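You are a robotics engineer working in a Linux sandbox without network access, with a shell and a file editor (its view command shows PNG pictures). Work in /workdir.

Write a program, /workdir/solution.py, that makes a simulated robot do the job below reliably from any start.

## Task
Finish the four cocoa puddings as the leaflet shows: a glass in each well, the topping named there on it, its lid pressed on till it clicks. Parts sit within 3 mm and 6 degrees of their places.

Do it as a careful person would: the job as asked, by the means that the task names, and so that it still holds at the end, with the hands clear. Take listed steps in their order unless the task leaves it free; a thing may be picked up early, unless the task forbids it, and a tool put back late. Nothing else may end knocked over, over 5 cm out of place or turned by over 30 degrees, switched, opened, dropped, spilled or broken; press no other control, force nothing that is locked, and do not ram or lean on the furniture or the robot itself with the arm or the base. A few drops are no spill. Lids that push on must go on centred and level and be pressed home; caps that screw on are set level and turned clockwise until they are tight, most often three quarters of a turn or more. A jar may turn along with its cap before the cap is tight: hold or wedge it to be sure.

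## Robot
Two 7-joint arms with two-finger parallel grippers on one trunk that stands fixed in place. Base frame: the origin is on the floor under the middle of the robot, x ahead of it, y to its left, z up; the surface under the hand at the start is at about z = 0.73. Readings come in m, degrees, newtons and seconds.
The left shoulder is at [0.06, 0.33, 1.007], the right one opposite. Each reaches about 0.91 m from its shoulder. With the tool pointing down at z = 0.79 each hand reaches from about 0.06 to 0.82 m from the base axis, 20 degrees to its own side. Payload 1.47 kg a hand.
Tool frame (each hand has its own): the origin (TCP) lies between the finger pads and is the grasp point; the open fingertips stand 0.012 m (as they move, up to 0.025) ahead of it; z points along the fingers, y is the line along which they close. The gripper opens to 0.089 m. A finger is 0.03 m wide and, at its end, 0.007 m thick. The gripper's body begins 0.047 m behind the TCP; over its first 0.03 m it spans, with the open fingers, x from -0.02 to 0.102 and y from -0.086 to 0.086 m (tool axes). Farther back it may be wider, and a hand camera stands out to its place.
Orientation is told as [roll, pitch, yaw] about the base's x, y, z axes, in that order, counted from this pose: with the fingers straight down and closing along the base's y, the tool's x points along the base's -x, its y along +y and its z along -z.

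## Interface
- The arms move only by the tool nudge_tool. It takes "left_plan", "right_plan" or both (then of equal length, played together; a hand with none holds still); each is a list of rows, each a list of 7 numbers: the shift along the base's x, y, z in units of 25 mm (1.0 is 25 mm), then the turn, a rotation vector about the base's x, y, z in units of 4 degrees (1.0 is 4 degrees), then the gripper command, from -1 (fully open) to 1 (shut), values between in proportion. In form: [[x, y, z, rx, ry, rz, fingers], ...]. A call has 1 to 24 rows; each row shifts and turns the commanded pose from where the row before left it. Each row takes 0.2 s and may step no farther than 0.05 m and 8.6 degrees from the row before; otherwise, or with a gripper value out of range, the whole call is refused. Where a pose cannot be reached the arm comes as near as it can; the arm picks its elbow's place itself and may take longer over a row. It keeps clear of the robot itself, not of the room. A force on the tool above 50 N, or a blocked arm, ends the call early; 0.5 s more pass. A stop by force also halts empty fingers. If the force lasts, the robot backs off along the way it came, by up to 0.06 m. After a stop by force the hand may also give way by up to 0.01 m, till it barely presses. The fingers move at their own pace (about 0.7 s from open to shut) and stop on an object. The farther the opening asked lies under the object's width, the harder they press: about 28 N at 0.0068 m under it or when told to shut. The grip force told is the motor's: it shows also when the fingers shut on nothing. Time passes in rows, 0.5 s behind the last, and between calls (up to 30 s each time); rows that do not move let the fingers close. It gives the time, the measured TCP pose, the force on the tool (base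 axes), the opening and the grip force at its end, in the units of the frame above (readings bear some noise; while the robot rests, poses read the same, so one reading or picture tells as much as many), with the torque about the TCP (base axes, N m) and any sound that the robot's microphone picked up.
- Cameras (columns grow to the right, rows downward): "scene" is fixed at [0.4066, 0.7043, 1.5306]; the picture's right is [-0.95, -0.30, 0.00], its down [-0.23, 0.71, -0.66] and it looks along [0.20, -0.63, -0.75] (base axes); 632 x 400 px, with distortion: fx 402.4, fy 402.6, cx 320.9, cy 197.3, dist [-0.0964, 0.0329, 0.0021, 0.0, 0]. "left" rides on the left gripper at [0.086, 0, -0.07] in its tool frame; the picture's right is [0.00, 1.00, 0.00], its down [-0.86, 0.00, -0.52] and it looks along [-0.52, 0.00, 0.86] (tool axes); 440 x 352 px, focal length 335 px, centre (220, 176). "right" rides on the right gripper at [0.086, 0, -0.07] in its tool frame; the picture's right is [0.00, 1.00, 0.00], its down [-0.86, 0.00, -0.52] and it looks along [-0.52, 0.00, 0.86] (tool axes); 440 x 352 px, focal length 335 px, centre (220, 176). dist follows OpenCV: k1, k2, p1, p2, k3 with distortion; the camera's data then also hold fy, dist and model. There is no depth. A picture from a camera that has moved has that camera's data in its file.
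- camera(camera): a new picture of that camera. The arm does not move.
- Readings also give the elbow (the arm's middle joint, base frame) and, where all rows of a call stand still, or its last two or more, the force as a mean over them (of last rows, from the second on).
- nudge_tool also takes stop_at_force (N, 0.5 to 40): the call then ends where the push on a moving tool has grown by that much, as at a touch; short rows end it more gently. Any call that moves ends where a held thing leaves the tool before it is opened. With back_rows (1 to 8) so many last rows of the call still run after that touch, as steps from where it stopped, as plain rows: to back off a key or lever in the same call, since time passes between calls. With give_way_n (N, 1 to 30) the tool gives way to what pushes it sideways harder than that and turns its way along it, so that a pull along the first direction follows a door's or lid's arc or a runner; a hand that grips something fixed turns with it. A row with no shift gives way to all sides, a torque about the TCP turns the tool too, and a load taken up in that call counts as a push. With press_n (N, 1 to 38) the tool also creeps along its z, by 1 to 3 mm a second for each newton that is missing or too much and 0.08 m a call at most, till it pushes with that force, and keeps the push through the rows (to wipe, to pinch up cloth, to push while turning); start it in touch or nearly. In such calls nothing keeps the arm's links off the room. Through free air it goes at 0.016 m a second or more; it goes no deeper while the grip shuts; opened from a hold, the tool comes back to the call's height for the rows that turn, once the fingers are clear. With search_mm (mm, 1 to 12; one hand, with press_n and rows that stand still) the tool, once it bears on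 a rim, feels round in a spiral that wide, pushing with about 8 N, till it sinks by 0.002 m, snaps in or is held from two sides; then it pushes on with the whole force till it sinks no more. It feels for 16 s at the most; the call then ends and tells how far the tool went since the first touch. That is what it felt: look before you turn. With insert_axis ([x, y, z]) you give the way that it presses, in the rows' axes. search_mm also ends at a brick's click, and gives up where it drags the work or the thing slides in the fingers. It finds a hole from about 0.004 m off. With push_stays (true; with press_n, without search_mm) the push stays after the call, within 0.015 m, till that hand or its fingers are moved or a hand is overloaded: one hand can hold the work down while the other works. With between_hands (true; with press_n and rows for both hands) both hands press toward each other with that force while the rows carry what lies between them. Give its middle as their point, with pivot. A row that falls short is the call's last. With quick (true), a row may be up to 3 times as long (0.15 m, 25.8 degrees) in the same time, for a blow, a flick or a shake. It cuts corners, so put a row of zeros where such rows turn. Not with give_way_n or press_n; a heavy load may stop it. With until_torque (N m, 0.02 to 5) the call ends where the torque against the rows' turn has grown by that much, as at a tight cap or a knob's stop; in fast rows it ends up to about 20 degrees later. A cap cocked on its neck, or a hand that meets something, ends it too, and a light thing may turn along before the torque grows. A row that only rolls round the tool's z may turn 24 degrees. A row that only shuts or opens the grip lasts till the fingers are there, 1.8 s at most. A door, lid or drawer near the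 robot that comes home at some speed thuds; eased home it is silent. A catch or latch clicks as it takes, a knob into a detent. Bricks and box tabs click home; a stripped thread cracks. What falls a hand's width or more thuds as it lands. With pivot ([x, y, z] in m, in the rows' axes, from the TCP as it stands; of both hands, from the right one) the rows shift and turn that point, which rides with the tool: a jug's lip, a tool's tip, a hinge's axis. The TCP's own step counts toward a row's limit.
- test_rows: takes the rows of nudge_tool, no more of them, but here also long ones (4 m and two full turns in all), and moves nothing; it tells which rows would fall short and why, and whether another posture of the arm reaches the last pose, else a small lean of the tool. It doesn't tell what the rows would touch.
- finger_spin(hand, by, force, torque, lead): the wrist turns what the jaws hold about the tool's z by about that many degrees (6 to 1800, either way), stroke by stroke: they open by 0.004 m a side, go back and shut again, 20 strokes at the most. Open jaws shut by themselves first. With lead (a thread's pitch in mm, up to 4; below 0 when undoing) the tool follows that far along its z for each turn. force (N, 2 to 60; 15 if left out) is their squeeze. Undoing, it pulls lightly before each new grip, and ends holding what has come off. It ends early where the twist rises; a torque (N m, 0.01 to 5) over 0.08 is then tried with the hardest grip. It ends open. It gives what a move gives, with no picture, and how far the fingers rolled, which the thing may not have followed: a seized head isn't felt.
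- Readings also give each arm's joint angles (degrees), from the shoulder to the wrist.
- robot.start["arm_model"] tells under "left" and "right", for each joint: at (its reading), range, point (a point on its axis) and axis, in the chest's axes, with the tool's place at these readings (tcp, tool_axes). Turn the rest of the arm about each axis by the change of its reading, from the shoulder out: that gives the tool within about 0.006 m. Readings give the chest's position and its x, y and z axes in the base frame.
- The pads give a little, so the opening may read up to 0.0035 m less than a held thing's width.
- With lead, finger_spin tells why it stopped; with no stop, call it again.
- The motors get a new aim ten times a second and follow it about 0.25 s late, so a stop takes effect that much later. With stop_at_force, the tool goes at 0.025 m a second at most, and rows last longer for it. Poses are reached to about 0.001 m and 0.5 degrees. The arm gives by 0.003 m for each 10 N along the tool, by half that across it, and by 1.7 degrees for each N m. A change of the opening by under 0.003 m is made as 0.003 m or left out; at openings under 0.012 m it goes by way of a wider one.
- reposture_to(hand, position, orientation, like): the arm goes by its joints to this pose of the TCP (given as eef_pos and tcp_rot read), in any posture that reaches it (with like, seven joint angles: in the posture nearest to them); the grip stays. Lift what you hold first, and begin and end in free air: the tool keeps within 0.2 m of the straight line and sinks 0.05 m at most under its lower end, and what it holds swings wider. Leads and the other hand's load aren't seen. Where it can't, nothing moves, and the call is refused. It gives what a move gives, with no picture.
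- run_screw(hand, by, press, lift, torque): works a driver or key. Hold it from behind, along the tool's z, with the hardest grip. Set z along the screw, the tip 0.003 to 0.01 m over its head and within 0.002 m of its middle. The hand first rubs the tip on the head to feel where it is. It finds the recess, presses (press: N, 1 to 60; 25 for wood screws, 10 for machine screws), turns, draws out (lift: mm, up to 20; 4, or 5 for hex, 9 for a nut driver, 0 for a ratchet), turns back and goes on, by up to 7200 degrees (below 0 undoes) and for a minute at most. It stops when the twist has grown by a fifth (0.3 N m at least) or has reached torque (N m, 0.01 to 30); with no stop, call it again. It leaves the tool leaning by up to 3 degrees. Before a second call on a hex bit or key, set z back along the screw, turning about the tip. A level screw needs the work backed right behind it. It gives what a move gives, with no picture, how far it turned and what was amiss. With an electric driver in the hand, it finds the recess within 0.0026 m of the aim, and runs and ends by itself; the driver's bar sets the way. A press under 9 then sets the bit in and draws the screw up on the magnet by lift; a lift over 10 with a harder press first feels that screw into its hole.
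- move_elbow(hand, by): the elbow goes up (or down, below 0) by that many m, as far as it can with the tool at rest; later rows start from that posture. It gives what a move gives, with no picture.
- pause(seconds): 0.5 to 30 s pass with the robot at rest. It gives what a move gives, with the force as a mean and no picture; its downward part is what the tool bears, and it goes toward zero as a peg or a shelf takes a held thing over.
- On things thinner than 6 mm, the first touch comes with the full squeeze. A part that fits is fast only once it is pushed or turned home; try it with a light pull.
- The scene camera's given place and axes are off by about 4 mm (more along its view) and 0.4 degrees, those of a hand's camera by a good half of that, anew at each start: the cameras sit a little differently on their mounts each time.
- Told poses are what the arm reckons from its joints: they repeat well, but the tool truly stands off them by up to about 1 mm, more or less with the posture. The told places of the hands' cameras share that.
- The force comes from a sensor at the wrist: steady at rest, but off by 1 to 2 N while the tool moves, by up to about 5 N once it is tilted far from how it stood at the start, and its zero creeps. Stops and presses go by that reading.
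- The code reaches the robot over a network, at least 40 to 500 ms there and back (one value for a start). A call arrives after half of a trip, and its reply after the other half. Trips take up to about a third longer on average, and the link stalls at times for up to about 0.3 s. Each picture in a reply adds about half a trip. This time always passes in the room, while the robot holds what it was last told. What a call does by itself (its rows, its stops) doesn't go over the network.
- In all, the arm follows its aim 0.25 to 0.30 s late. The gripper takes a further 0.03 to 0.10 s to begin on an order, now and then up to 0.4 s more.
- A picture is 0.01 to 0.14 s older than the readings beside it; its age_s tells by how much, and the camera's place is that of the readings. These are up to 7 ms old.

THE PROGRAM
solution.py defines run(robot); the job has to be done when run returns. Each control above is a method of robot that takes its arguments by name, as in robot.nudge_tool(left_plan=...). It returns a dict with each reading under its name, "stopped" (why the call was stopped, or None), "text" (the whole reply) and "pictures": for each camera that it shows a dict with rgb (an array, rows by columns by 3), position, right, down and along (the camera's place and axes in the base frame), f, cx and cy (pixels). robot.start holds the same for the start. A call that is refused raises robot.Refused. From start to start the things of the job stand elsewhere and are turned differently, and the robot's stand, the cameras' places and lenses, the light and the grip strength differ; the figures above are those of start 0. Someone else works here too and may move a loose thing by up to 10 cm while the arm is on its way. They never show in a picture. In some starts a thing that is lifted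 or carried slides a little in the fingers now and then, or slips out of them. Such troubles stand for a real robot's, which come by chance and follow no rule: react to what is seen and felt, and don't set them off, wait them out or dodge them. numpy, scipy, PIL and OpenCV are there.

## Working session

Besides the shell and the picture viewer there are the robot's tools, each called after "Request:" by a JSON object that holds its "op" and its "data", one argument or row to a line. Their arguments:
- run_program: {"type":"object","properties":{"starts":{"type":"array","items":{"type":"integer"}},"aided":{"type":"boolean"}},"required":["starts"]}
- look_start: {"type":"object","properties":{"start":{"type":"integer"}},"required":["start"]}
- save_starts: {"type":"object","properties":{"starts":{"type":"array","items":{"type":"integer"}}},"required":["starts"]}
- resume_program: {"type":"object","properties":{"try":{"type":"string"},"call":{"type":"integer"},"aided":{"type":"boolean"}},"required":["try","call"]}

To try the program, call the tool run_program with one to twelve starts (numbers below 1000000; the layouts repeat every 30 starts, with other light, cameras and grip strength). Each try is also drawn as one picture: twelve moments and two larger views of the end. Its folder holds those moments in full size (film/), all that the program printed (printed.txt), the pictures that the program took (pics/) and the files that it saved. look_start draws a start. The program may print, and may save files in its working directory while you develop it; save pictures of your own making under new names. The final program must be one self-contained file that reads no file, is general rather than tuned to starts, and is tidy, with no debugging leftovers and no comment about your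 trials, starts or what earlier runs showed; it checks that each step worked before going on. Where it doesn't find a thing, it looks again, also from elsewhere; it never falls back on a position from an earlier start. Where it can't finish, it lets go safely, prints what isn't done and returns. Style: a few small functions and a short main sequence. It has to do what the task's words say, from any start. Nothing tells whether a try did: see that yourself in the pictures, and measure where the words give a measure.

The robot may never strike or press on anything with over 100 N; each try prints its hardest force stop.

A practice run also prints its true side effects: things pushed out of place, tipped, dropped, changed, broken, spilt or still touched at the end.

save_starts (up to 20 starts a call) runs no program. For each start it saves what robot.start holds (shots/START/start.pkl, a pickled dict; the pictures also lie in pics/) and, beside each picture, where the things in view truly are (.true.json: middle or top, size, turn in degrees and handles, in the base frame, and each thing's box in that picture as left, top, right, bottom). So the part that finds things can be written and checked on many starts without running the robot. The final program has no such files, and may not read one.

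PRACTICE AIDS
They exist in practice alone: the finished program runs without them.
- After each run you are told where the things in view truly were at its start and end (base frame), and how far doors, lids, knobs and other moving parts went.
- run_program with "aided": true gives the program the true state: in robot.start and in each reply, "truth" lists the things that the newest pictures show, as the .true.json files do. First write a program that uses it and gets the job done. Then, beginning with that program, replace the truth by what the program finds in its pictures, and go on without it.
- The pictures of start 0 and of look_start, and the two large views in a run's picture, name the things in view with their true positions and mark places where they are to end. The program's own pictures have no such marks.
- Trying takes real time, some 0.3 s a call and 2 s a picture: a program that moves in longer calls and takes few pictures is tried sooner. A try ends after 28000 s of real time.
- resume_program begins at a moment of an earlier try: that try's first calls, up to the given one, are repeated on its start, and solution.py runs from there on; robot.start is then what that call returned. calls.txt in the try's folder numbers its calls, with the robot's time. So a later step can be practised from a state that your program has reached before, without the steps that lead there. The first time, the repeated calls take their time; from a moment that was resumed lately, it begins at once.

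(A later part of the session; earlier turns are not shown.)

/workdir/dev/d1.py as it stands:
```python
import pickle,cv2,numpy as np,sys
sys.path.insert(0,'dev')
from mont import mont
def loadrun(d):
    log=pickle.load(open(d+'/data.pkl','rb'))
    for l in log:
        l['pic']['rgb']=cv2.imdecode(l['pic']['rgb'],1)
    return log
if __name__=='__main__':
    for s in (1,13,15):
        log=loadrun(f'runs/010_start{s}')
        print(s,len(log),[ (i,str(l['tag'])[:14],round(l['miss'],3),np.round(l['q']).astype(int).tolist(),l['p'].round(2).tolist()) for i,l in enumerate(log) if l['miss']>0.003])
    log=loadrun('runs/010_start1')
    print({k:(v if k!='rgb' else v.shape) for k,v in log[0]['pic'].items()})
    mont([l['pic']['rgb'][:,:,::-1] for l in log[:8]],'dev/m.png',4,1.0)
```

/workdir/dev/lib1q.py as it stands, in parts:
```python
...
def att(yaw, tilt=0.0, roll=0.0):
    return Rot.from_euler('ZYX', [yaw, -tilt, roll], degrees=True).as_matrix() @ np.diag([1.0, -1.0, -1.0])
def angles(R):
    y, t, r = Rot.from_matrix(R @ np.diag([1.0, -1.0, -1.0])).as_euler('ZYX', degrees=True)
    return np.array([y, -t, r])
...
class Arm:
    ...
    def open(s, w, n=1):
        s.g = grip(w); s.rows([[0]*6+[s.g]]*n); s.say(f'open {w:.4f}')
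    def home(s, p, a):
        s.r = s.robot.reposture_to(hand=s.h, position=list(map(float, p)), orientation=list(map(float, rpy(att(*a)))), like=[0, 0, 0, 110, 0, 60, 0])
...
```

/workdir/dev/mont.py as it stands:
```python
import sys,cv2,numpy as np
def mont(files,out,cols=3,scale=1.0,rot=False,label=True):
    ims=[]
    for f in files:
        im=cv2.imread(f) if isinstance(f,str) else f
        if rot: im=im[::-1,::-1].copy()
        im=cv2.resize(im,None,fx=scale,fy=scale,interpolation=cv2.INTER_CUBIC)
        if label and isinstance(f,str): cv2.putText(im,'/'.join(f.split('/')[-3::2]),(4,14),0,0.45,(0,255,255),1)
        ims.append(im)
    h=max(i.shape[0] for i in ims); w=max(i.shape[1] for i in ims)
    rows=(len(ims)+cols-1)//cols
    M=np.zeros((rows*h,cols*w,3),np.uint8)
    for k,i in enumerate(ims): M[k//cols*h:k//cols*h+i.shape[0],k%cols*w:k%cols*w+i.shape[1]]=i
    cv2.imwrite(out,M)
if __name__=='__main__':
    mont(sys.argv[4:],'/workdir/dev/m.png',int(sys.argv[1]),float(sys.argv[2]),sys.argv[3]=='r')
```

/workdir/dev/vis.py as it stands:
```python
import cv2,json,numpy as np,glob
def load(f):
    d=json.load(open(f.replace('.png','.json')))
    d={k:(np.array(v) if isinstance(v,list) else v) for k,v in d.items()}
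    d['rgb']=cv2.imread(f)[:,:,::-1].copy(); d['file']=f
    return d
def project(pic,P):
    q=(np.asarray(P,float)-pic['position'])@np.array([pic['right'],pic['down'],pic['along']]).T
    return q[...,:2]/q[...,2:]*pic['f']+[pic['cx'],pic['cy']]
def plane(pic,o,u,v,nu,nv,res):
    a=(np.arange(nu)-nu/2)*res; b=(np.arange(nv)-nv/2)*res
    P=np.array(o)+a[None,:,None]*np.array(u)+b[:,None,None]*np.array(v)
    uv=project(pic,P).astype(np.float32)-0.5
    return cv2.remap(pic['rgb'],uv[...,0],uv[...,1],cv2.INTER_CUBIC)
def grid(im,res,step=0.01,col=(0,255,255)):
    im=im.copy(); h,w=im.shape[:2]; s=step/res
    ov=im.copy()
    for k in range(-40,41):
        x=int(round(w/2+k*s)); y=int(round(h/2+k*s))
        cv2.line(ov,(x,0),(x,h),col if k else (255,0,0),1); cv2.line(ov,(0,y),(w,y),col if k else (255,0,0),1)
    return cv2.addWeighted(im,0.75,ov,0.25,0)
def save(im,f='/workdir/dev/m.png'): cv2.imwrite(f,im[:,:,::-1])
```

View /workdir/dev/m.png

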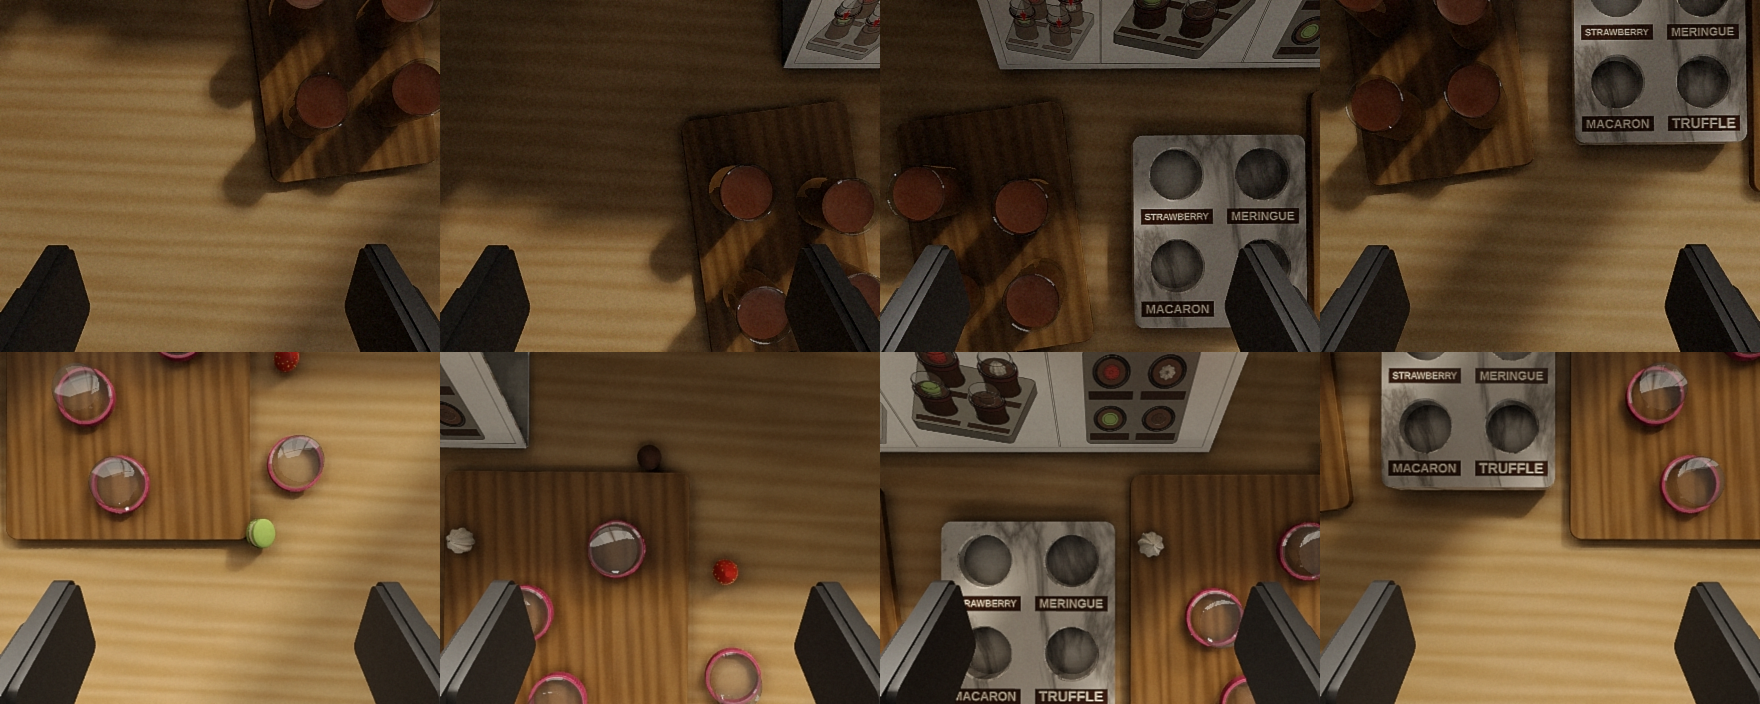

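```bash
cd /workdir && cat > dev/d2.py <<'EOF'
import sys; sys.path.insert(0,'dev')
from d1 import *
from lib1q import *
for s in (1,15):
    log=loadrun(f'runs/010_start{s}')
    for i,l in enumerate(log):
        print(i,l['hand'][0],str(l['tag'])[2:8],round(l['miss'],3),np.round(l['q']).astype(int).tolist(),l['p'].round(2).tolist(),angles(l['R']).round().tolist())
st=pickle.load(open('shots/0/start.pkl','rb'))
print(st['arm_model'])
EOF
python3 dev/d2.py
```

```text
0 l rvey 0.002 [-27, -29, 23, 149, 26, 29, -23] [0.49, 0.36, 1.0] [0.0, 31.0, 0.0]
1 l rvey 0.002 [-33, 11, 31, 112, -8, 27, 2] [0.68, 0.36, 1.0] [0.0, 31.0, -0.0]
2 l rvey 0.001 [-6, 19, 30, 101, -35, 37, 44] [0.68, 0.12, 1.0] [-0.0, 31.0, 0.0]
3 l rvey 0.001 [-2, -18, 31, 139, -11, 29, 38] [0.49, 0.12, 1.0] [-0.0, 31.0, -0.0]
4 r rvey 0.001 [-28, -30, 26, 150, 28, 29, -22] [0.49, -0.34, 1.0] [-0.0, 31.0, -0.0]
5 r rvey 0.001 [-31, 20, 33, 102, -19, 31, 11] [0.72, -0.34, 1.0] [1.0, 31.0, -0.0]
6 r rvey 0.001 [1, 30, 28, 86, -38, 43, 46] [0.72, -0.08, 1.0] [-0.0, 31.0, -0.0]
7 r rvey 0.0 [1, -13, 32, 134, -19, 32, 48] [0.49, -0.08, 1.0] [-0.0, 31.0, 0.0]
8 r strawb 0.001 [-22, 24, 12, 122, -32, 4, 25] [0.66, -0.4, 0.84] [-7.0, 31.0, 0.0]
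9 r strawb 0.001 [-94, 81, 73, 118, -53, 21, -44] [0.63, -0.47, 0.83] [38.0, 55.0, -0.0]
10 r strawb 0.001 [11, 53, 17, 90, 93, -64, -46] [0.65, -0.33, 0.83] [-52.0, 55.0, 0.0]
11 r strawb 0.025 [-13, 72, 52, 29, 123, -74, -151] [0.7, -0.39, 0.85] [-18.0, 17.0, 0.0]
12 r mering 0.002 [-7, 57, 51, 72, 115, -45, -140] [0.69, -0.14, 0.84] [16.0, 31.0, -0.0]
13 r mering 0.022 [-41, 84, 91, 89, 93, -44, -176] [0.69, -0.19, 0.83] [46.0, 47.0, -0.0]
14 r mering 0.001 [12, 84, 70, 64, 51, -91, -71] [0.66, -0.09, 0.83] [-29.0, 55.0, 0.0]
15 r mering 0.044 [14, 80, 77, 26, 87, -74, -134] [0.7, -0.11, 0.85] [-4.0, 28.0, 0.0]
16 r pistac 0.001 [-77, 61, 94, 149, 75, -63, -90] [0.47, -0.38, 0.83] [-6.0, 31.0, -0.0]
17 r pistac 0.0 [-122, 35, 85, 152, 57, 22, -133] [0.45, -0.44, 0.83] [39.0, 55.0, -0.0]
18 r pistac 0.001 [-7, 46, 48, 136, 84, -86, -14] [0.46, -0.31, 0.83] [-51.0, 55.0, 0.0]
19 r pistac 0.001 [-50, 51, 73, 98, 125, -68, -137] [0.52, -0.38, 0.86] [-6.0, 5.0, -0.0]
20 r chocol 0.024 [-9, 79, 70, 25, 106, -64, -164] [0.76, -0.33, 0.84] [-0.0, 28.0, 0.0]
21 r chocol 0.032 [-41, 84, 92, 67, 91, -52, -175] [0.76, -0.36, 0.83] [22.0, 42.0, -0.0]
22 r chocol 0.008 [8, 88, 74, 32, 51, -76, -91] [0.76, -0.27, 0.83] [-39.0, 54.0, 0.0]
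23 r chocol 0.047 [4, 84, 81, 22, 70, -70, -123] [0.77, -0.29, 0.84] [-26.0, 38.0, -0.0]
24 r dome l 0.0 [-37, 80, 92, 107, 73, -74, -118] [0.62, -0.21, 0.84] [13.0, 31.0, -0.0]
25 r dome l 0.001 [-64, 44, 66, 128, 62, 11, -127] [0.61, -0.27, 0.83] [52.0, 55.0, 0.0]
26 r dome l 0.001 [26, 28, -20, 116, 44, 8, -34] [0.68, -0.3, 0.84] [3.0, 31.0, -0.0]
27 r dome l 0.001 [-51, 38, 45, 115, 72, 22, -128] [0.67, -0.35, 0.83] [43.0, 55.0, 0.0]
28 r dome l 0.001 [0, 12, 20, 127, 141, -13, -136] [0.52, -0.24, 0.84] [11.0, 31.0, -0.0]
29 r dome l 0.001 [-56, 12, 44, 143, 91, 40, -146] [0.52, -0.3, 0.83] [51.0, 55.0, 0.0]
30 r dome l 0.001 [-25, 17, 26, 122, 136, -15, -134] [0.55, -0.41, 0.84] [-9.0, 31.0, 0.0]
31 r dome l 0.0 [-77, 16, 47, 140, 89, 36, -144] [0.52, -0.47, 0.83] [30.0, 55.0, 0.0]
32 l marble 0.0 [1, 27, 27, 113, -38, 14, 29] [0.62, 0.02, 0.87] [-29.0, 31.0, 0.0]
33 l glass  0.001 [-31, 2, 36, 148, -6, -1, 4] [0.55, 0.27, 0.87] [-7.0, 31.0, -0.0]
34 l glass  0.001 [-15, 7, 27, 141, -28, 2, 22] [0.56, 0.19, 0.87] [-16.0, 31.0, 0.0]
35 l glass  0.001 [-20, 20, 22, 124, -30, 8, 23] [0.66, 0.29, 0.87] [-4.0, 31.0, -0.0]
36 l glass  0.001 [-12, 20, 22, 123, -33, 8, 26] [0.65, 0.2, 0.87] [-12.0, 31.0, 0.0]
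0 l rvey 0.001 [-27, -29, 23, 149, 27, 29, -24] [0.49, 0.36, 1.0] [0.0, 31.0, 0.0]
1 l rvey 0.001 [-32, 11, 30, 113, -7, 27, 2] [0.68, 0.36, 1.0] [0.0, 31.0, -0.0]
2 l rvey 0.001 [-6, 19, 30, 101, -34, 37, 43] [0.68, 0.12, 1.0] [-0.0, 31.0, 0.0]
3 l rvey 0.001 [-2, -18, 31, 139, -12, 30, 39] [0.49, 0.12, 1.0] [-0.0, 31.0, 0.0]
4 r rvey 0.001 [-27, -30, 26, 149, 26, 29, -21] [0.49, -0.34, 1.0] [0.0, 30.0, -0.0]
5 r rvey 0.002 [-30, 19, 31, 103, -17, 30, 10] [0.72, -0.34, 1.0] [0.0, 31.0, 0.0]
6 r rvey 0.002 [3, 30, 27, 86, -37, 43, 45] [0.72, -0.08, 1.0] [0.0, 31.0, 0.0]
7 r rvey 0.001 [0, -13, 33, 134, -20, 32, 49] [0.49, -0.08, 1.0] [0.0, 31.0, -0.0]
8 r strawb 0.001 [-8, 41, 25, 97, -42, 18, 29] [0.73, -0.14, 0.84] [16.0, 31.0, 0.0]
9 r strawb 0.001 [-53, 83, 73, 96, -44, 25, -50] [0.74, -0.2, 0.83] [61.0, 55.0, -0.0]
10 r strawb 0.002 [86, 91, -79, 94, 57, 31, 44] [0.7, -0.08, 0.83] [-29.0, 55.0, 0.0]
11 r strawb 0.001 [38, 66, -55, 49, 50, 78, -17] [0.75, -0.13, 0.86] [16.0, 5.0, -0.0]
12 r mering 0.001 [95, 28, -57, 130, 83, 16, -63] [0.51, -0.04, 0.84] [33.0, 31.0, -0.0]
13 r mering 0.001 [61, 32, -55, 128, 100, 71, -138] [0.54, -0.1, 0.83] [78.0, 55.0, 0.0]
14 r mering 0.001 [108, 64, -62, 100, 177, -29, -93] [0.46, 0.01, 0.83] [-12.0, 55.0, 0.0]
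15 r mering 0.001 [26, 71, 41, 26, 141, -83, -170] [0.55, -0.01, 0.86] [33.0, 5.0, -0.0]
16 r pistac 0.0 [13, 17, 27, 123, 134, -15, -131] [0.49, -0.09, 0.84] [30.0, 31.0, 0.0]
17 r pistac 0.001 [-38, 20, 46, 136, 79, 38, -141] [0.51, -0.15, 0.83] [75.0, 55.0, 0.0]
18 r pistac 0.001 [25, 52, 48, 120, 78, -86, -28] [0.44, -0.04, 0.83] [-15.0, 55.0, -0.0]
19 r pistac 0.001 [0, 64, 70, 71, 119, -78, -146] [0.53, -0.06, 0.86] [30.0, 5.0, 0.0]
20 r dome l 0.001 [-13, 51, 64, 100, 99, -44, -119] [0.6, -0.08, 0.84] [25.0, 31.0, 0.0]
21 r dome l 0.001 [-44, 43, 61, 122, 63, 13, -126] [0.61, -0.14, 0.83] [65.0, 55.0, -0.0]
22 r dome l 0.001 [-25, 50, 68, 108, 94, -45, -113] [0.61, -0.15, 0.84] [18.0, 31.0, 0.0]
23 r dome l 0.001 [-57, 45, 66, 127, 60, 10, -125] [0.61, -0.21, 0.83] [58.0, 55.0, 0.0]
24 r dome l 0.001 [45, 39, -20, 100, 38, 15, -27] [0.69, -0.03, 0.84] [26.0, 31.0, 0.0]
25 r dome l 0.001 [-20, 46, 41, 101, 61, 21, -116] [0.69, -0.09, 0.83] [66.0, 55.0, -0.0]
26 r dome l 0.001 [29, 24, -18, 123, 46, 4, -37] [0.65, -0.26, 0.84] [6.0, 31.0, 0.0]
27 r dome l 0.001 [-39, 28, 32, 120, 84, 32, -135] [0.64, -0.33, 0.83] [47.0, 55.0, -0.0]
28 l marble 0.002 [-6, 20, 18, 122, -28, 8, 22] [0.65, 0.18, 0.87] [-14.0, 31.0, 0.0]
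29 l glass  0.001 [-29, 5, 19, 144, -11, 1, 9] [0.57, 0.4, 0.87] [8.0, 31.0, 0.0]
30 l glass  0.001 [-24, 2, 23, 147, -11, 0, 9] [0.56, 0.33, 0.87] [0.0, 31.0, 0.0]
31 l glass  0.001 [-24, 21, 15, 121, -22, 8, 17] [0.67, 0.41, 0.87] [7.0, 31.0, 0.0]
32 l glass  0.0 [-18, 16, 16, 128, -24, 6, 19] [0.64, 0.33, 0.87] [-0.0, 31.0, 0.0]
33 l chocol 0.001 [1, 17, 21, 128, -29, 7, 23] [0.59, 0.08, 0.87] [-25.0, 31.0, 0.0]
34 l chocol 0.001 [60, 20, -14, 122, -78, 46, 130] [0.53, 0.02, 0.86] [20.0, 55.0, -0.0]
35 l chocol 0.001 [-34, 51, 36, 93, -137, -41, 66] [0.6, 0.17, 0.86] [-70.0, 55.0, -0.0]
36 l chocol 0.03 [26, 67, -25, 25, -152, -74, 160] [0.64, 0.08, 0.89] [-35.0, 16.0, 0.0]
{'left': {'at': [38.72, -15.76, -14.7, 126.66, -4.24, 68.63, -153.87], 'range': [[-175.0, 175.0], [-116.0, 118.0], [-175.0, 175.0], [-3.0, 181.0], [-175.0, 175.0], [-95.0, 178.0], [-175.0, 175.0]], 'point': [[0.06, 0.33, 0.0], [0.06, 0.33, 0.0], [-0.0021, 0.3798, 0.282], [0.0444, 0.3596, 0.2958], [0.3586, 0.212, 0.2431], [0.3586, 0.212, 0.2431], [0.4269, 0.1786, 0.1462]], 'axis': [[0.0, 0.0, -1.0], [0.6255, 0.7802, 0.0], [0.212, -0.1699, -0.9624], [0.4146, 0.9074, -0.0689], [-0.8365, 0.4098, 0.3639], [0.4399, 0.898, -0.0001], [-0.0004, 0.0003, 1.0]], 'slides': [False, False, False, False, False, False, False], 'tcp': [0.427, 0.1785, -0.0036], 'tool_axes': [[-1.0, -0.0005, -0.0004], [-0.0005, 1.0, -0.0003], [0.0004, -0.0003, -1.0]]}, 'right': {'at': [82.42, -24.66, -50.13, 122.24, -19.56, 75.13, -139.83], 'range': [[-175.0, 175.0], [-116.0, 118.0], [-175.0, 175.0], [-3.0, 181.0], [-175.0, 175.0], [-95.0, 178.0], [-175.0, 175.0]], 'point': [[0.06, -0.33, 0.0], [0.06, -0.33, 0.0], [0.0439, -0.4512, 0.2663], [0.0879, -0.4262, 0.2803], [0.3716, -0.22, 0.2624], [0.3716, -0.22, 0.2624], [0.4296, -0.1713,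 0.1652]], 'axis': [[0.0, 0.0, 1.0], [-0.9913, 0.1319, 0.0], [-0.055, -0.4136, 0.9088], [-0.5435, 0.7759, 0.3202], [0.7378, 0.6236, -0.2586], [-0.6462, 0.7632, -0.0034], [0.0006, -0.0039, -1.0]], 'slides': [False, False, False, False, False, False, False], 'tcp': [0.4297, -0.1719, 0.0154], 'tool_axes': [[-1.0, -0.0015, -0.0006], [-0.0015, 1.0, -0.0039], [0.0006, -0.0039, -1.0]]}}
```

```bash
cd /workdir && cat > dev/d3.py <<'EOF'
import sys; sys.path.insert(0,'dev')
from d1 import *
from vis import project
ims=[]
for s in map(int,sys.argv[1:]):
    log=loadrun(glob_dir:=sorted(__import__('glob').glob(f'runs/01*_start{s}'))[-1])
    for l in log:
        if l['tag']=='survey' or l['tag'][0][:4] in('dome','marb','glas'): continue
        u,v=project(l['pic'],l['tag'][1]).round().astype(int)
        im=cv2.copyMakeBorder(l['pic']['rgb'],200,200,200,200,0)[v+200-48:v+200+48,u+200-48:u+200+48]
        im=(255*(im/255.)**0.7).astype(np.uint8)
        ims.append(im[:,:,::-1])
mont(ims,'dev/m.png',8,2.2)
EOF
python3 dev/d3.py 1 13 15
```

```text
(no output)
```

View /workdir/dev/m.png

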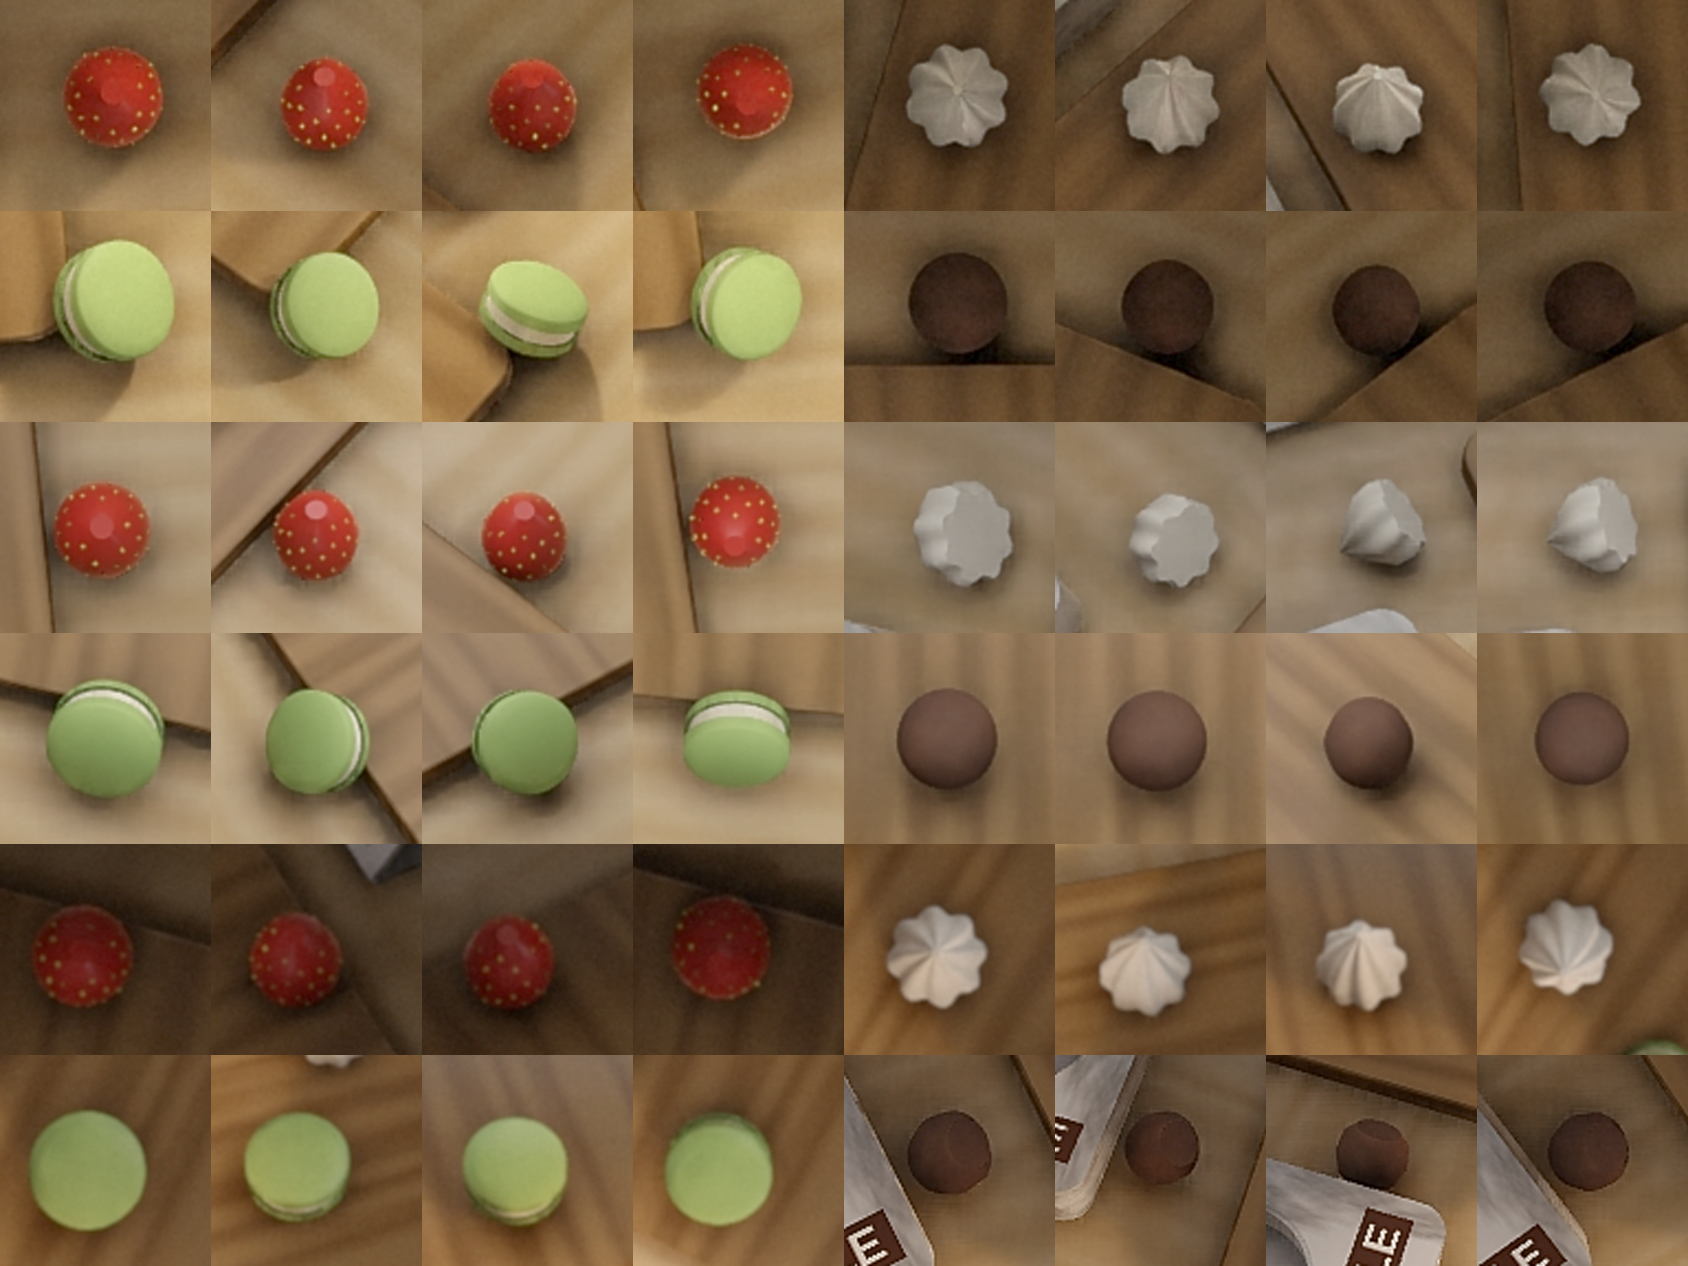

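```bash
cd /workdir && cat > dev/d4.py <<'EOF'
import sys; sys.path.insert(0,'dev')
from d1 import *
from vis import project
ims=[]
for s in map(int,sys.argv[1:]):
    log=loadrun(sorted(__import__('glob').glob(f'runs/01*_start{s}'))[-1])
    L=[l for l in log if l['tag']!='survey' and l['tag'][0][:4]=='glas'][:3]+[l for l in log if l['tag']!='survey' and l['tag'][0][:4]=='dome'][4:7]
    for l in L:
        u,v=project(l['pic'],l['tag'][1]).round().astype(int)
        im=cv2.copyMakeBorder(l['pic']['rgb'],200,200,200,200,0)[v+200-80:v+200+80,u+200-80:u+200+80]
        im=(255*(im/255.)**0.7).astype(np.uint8)
        ims.append(im[:,:,::-1])
mont(ims,'dev/m.png',6,1.7)
EOF
python3 dev/d4.py 1 13 15; ls runs/008_start22/pics | grep png | tr '\n' ' '; ls runs/007_start22/pics | grep png | tr '\n' ' '
```

```text
129_left.png 135_right.png 145_right.png 147_right.png 153_right.png 164_right.png 168_right.png 176_right.png 186_right.png 188_right.png 190_right.png 200_right.png 203_right.png 211_right.png 221_right.png 223_right.png 227_right.png 246_right.png 249_right.png 255_right.png 264_right.png 266_right.png 272_right.png 290_right.png 293_right.png 000_left.png 000_right.png 000_scene.png 021_left.png 033_left.png 035_left.png 041_left.png 059_left.png 061_left.png 063_left.png 074_left.png 076_left.png 082_left.png 094_left.png 096_left.png 098_left.png 108_left.png 110_left.png 116_left.png 125_left.png 128_left.png 
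```

View /workdir/dev/m.png

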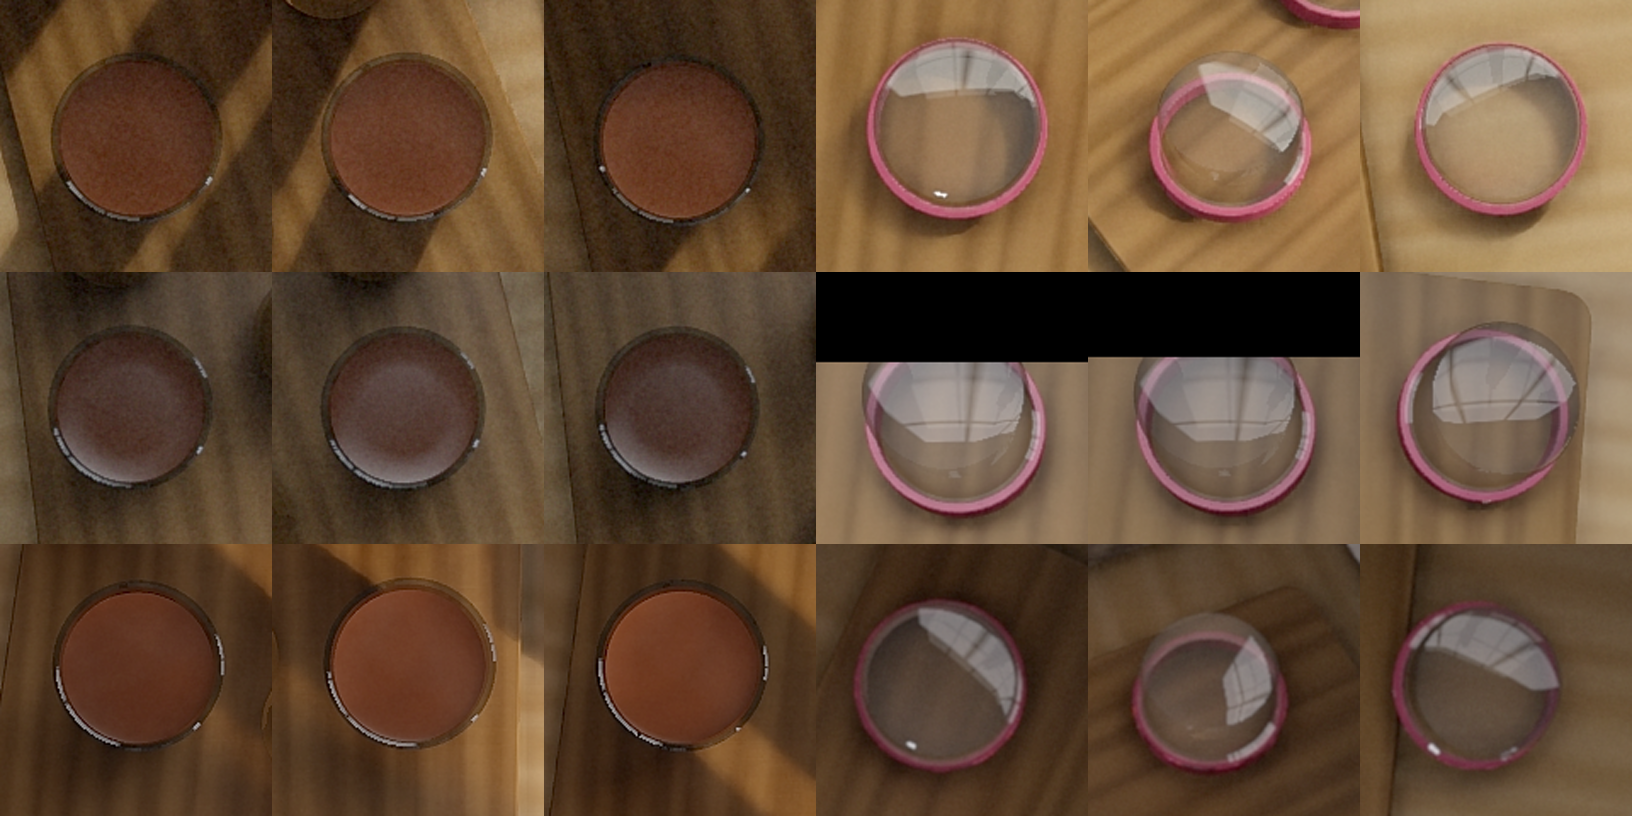

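```bash
cd /workdir && P=runs/008_start22/pics; Q=runs/007_start22/pics; python3 dev/mont.py 4 0.9 n $Q/033_left.png $Q/035_left.png $Q/059_left.png $Q/128_left.png $P/145_right.png $P/153_right.png $P/164_right.png $P/203_right.png $P/246_right.png $P/249_right.png $P/255_right.png $P/293_right.png
```

```text
(no output)
```

View /workdir/dev/m.png

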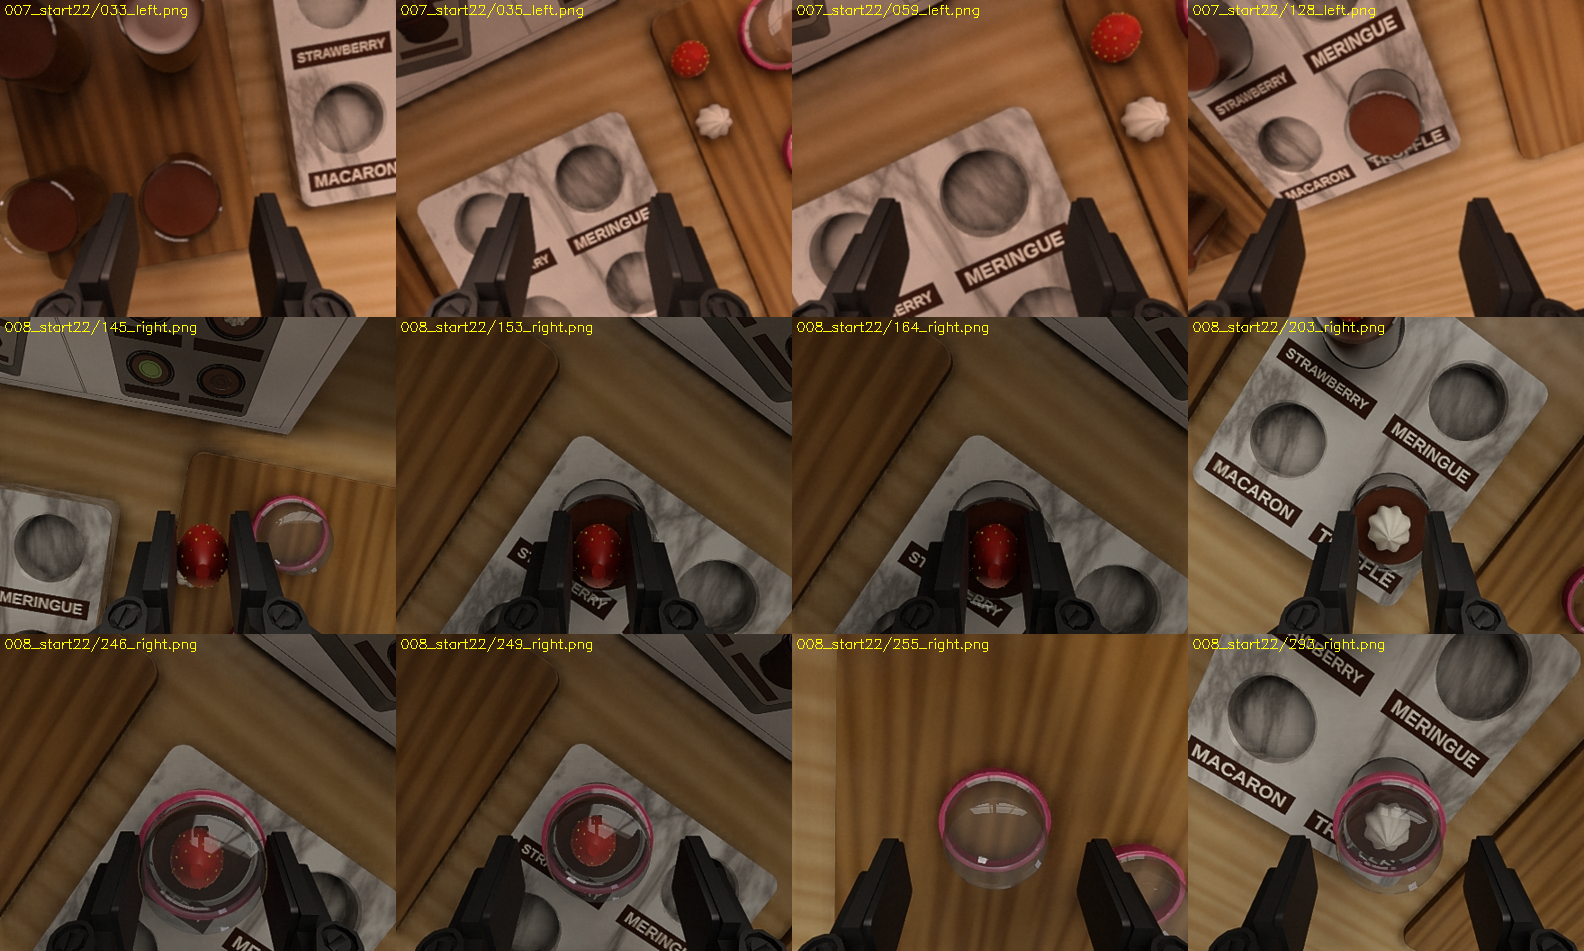

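```bash
cd /workdir && cat > dev/exp8.py <<'EOF'
def run(robot):
    L, Rr = Arm(robot, 'left'), Arm(robot, 'right')
    log = []
    def shot(A, c, a, tag):
        R = att(*a); p = np.array(c) - R @ [0.086, 0, -0.07]
        t0 = A.r['time']
        A.home(p, a)
        r = robot.camera(camera=A.h)
        pic = dict(r['pictures'][A.h]); pic['rgb'] = cv2.imencode('.png', pic['rgb'])[1]
        tr = r['truth'] if isinstance(r['truth'], list) else r['truth']['things']
        log.append(dict(tag=tag, hand=A.h, pic=pic, truth=tr, p=A.p, R=A.R, w=A.w, q=A.r[A.h+'_joint angles'], stopped=A.r['stopped'], miss=float(np.linalg.norm(A.p-p)), dt=A.r['time']-t0, text=A.r['text']))
    Rr.home([0.42, -0.5, 1.0], (0, 31))
    for c in [(0.52, 0.14), (0.75, 0.12), (0.75, 0.38), (0.52, 0.40)]:
        shot(L, (*c, 1.11), (0, 31), 'survey')
    L.home([0.42, 0.5, 1.0], (0, 31))
    for c in [(0.52, -0.36), (0.78, -0.36), (0.78, -0.11), (0.52, -0.11)]:
        shot(Rr, (*c, 1.11), (0, 31), 'survey')
    pickle.dump(log, open('data.pkl', 'wb'))
    print('miss', round(max(l['miss'] for l in log), 4), [l['stopped'] for l in log if l['stopped']])
EOF
cat dev/lib1q.py dev/exp8.py > solution.py
```

```text
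(no output)
```

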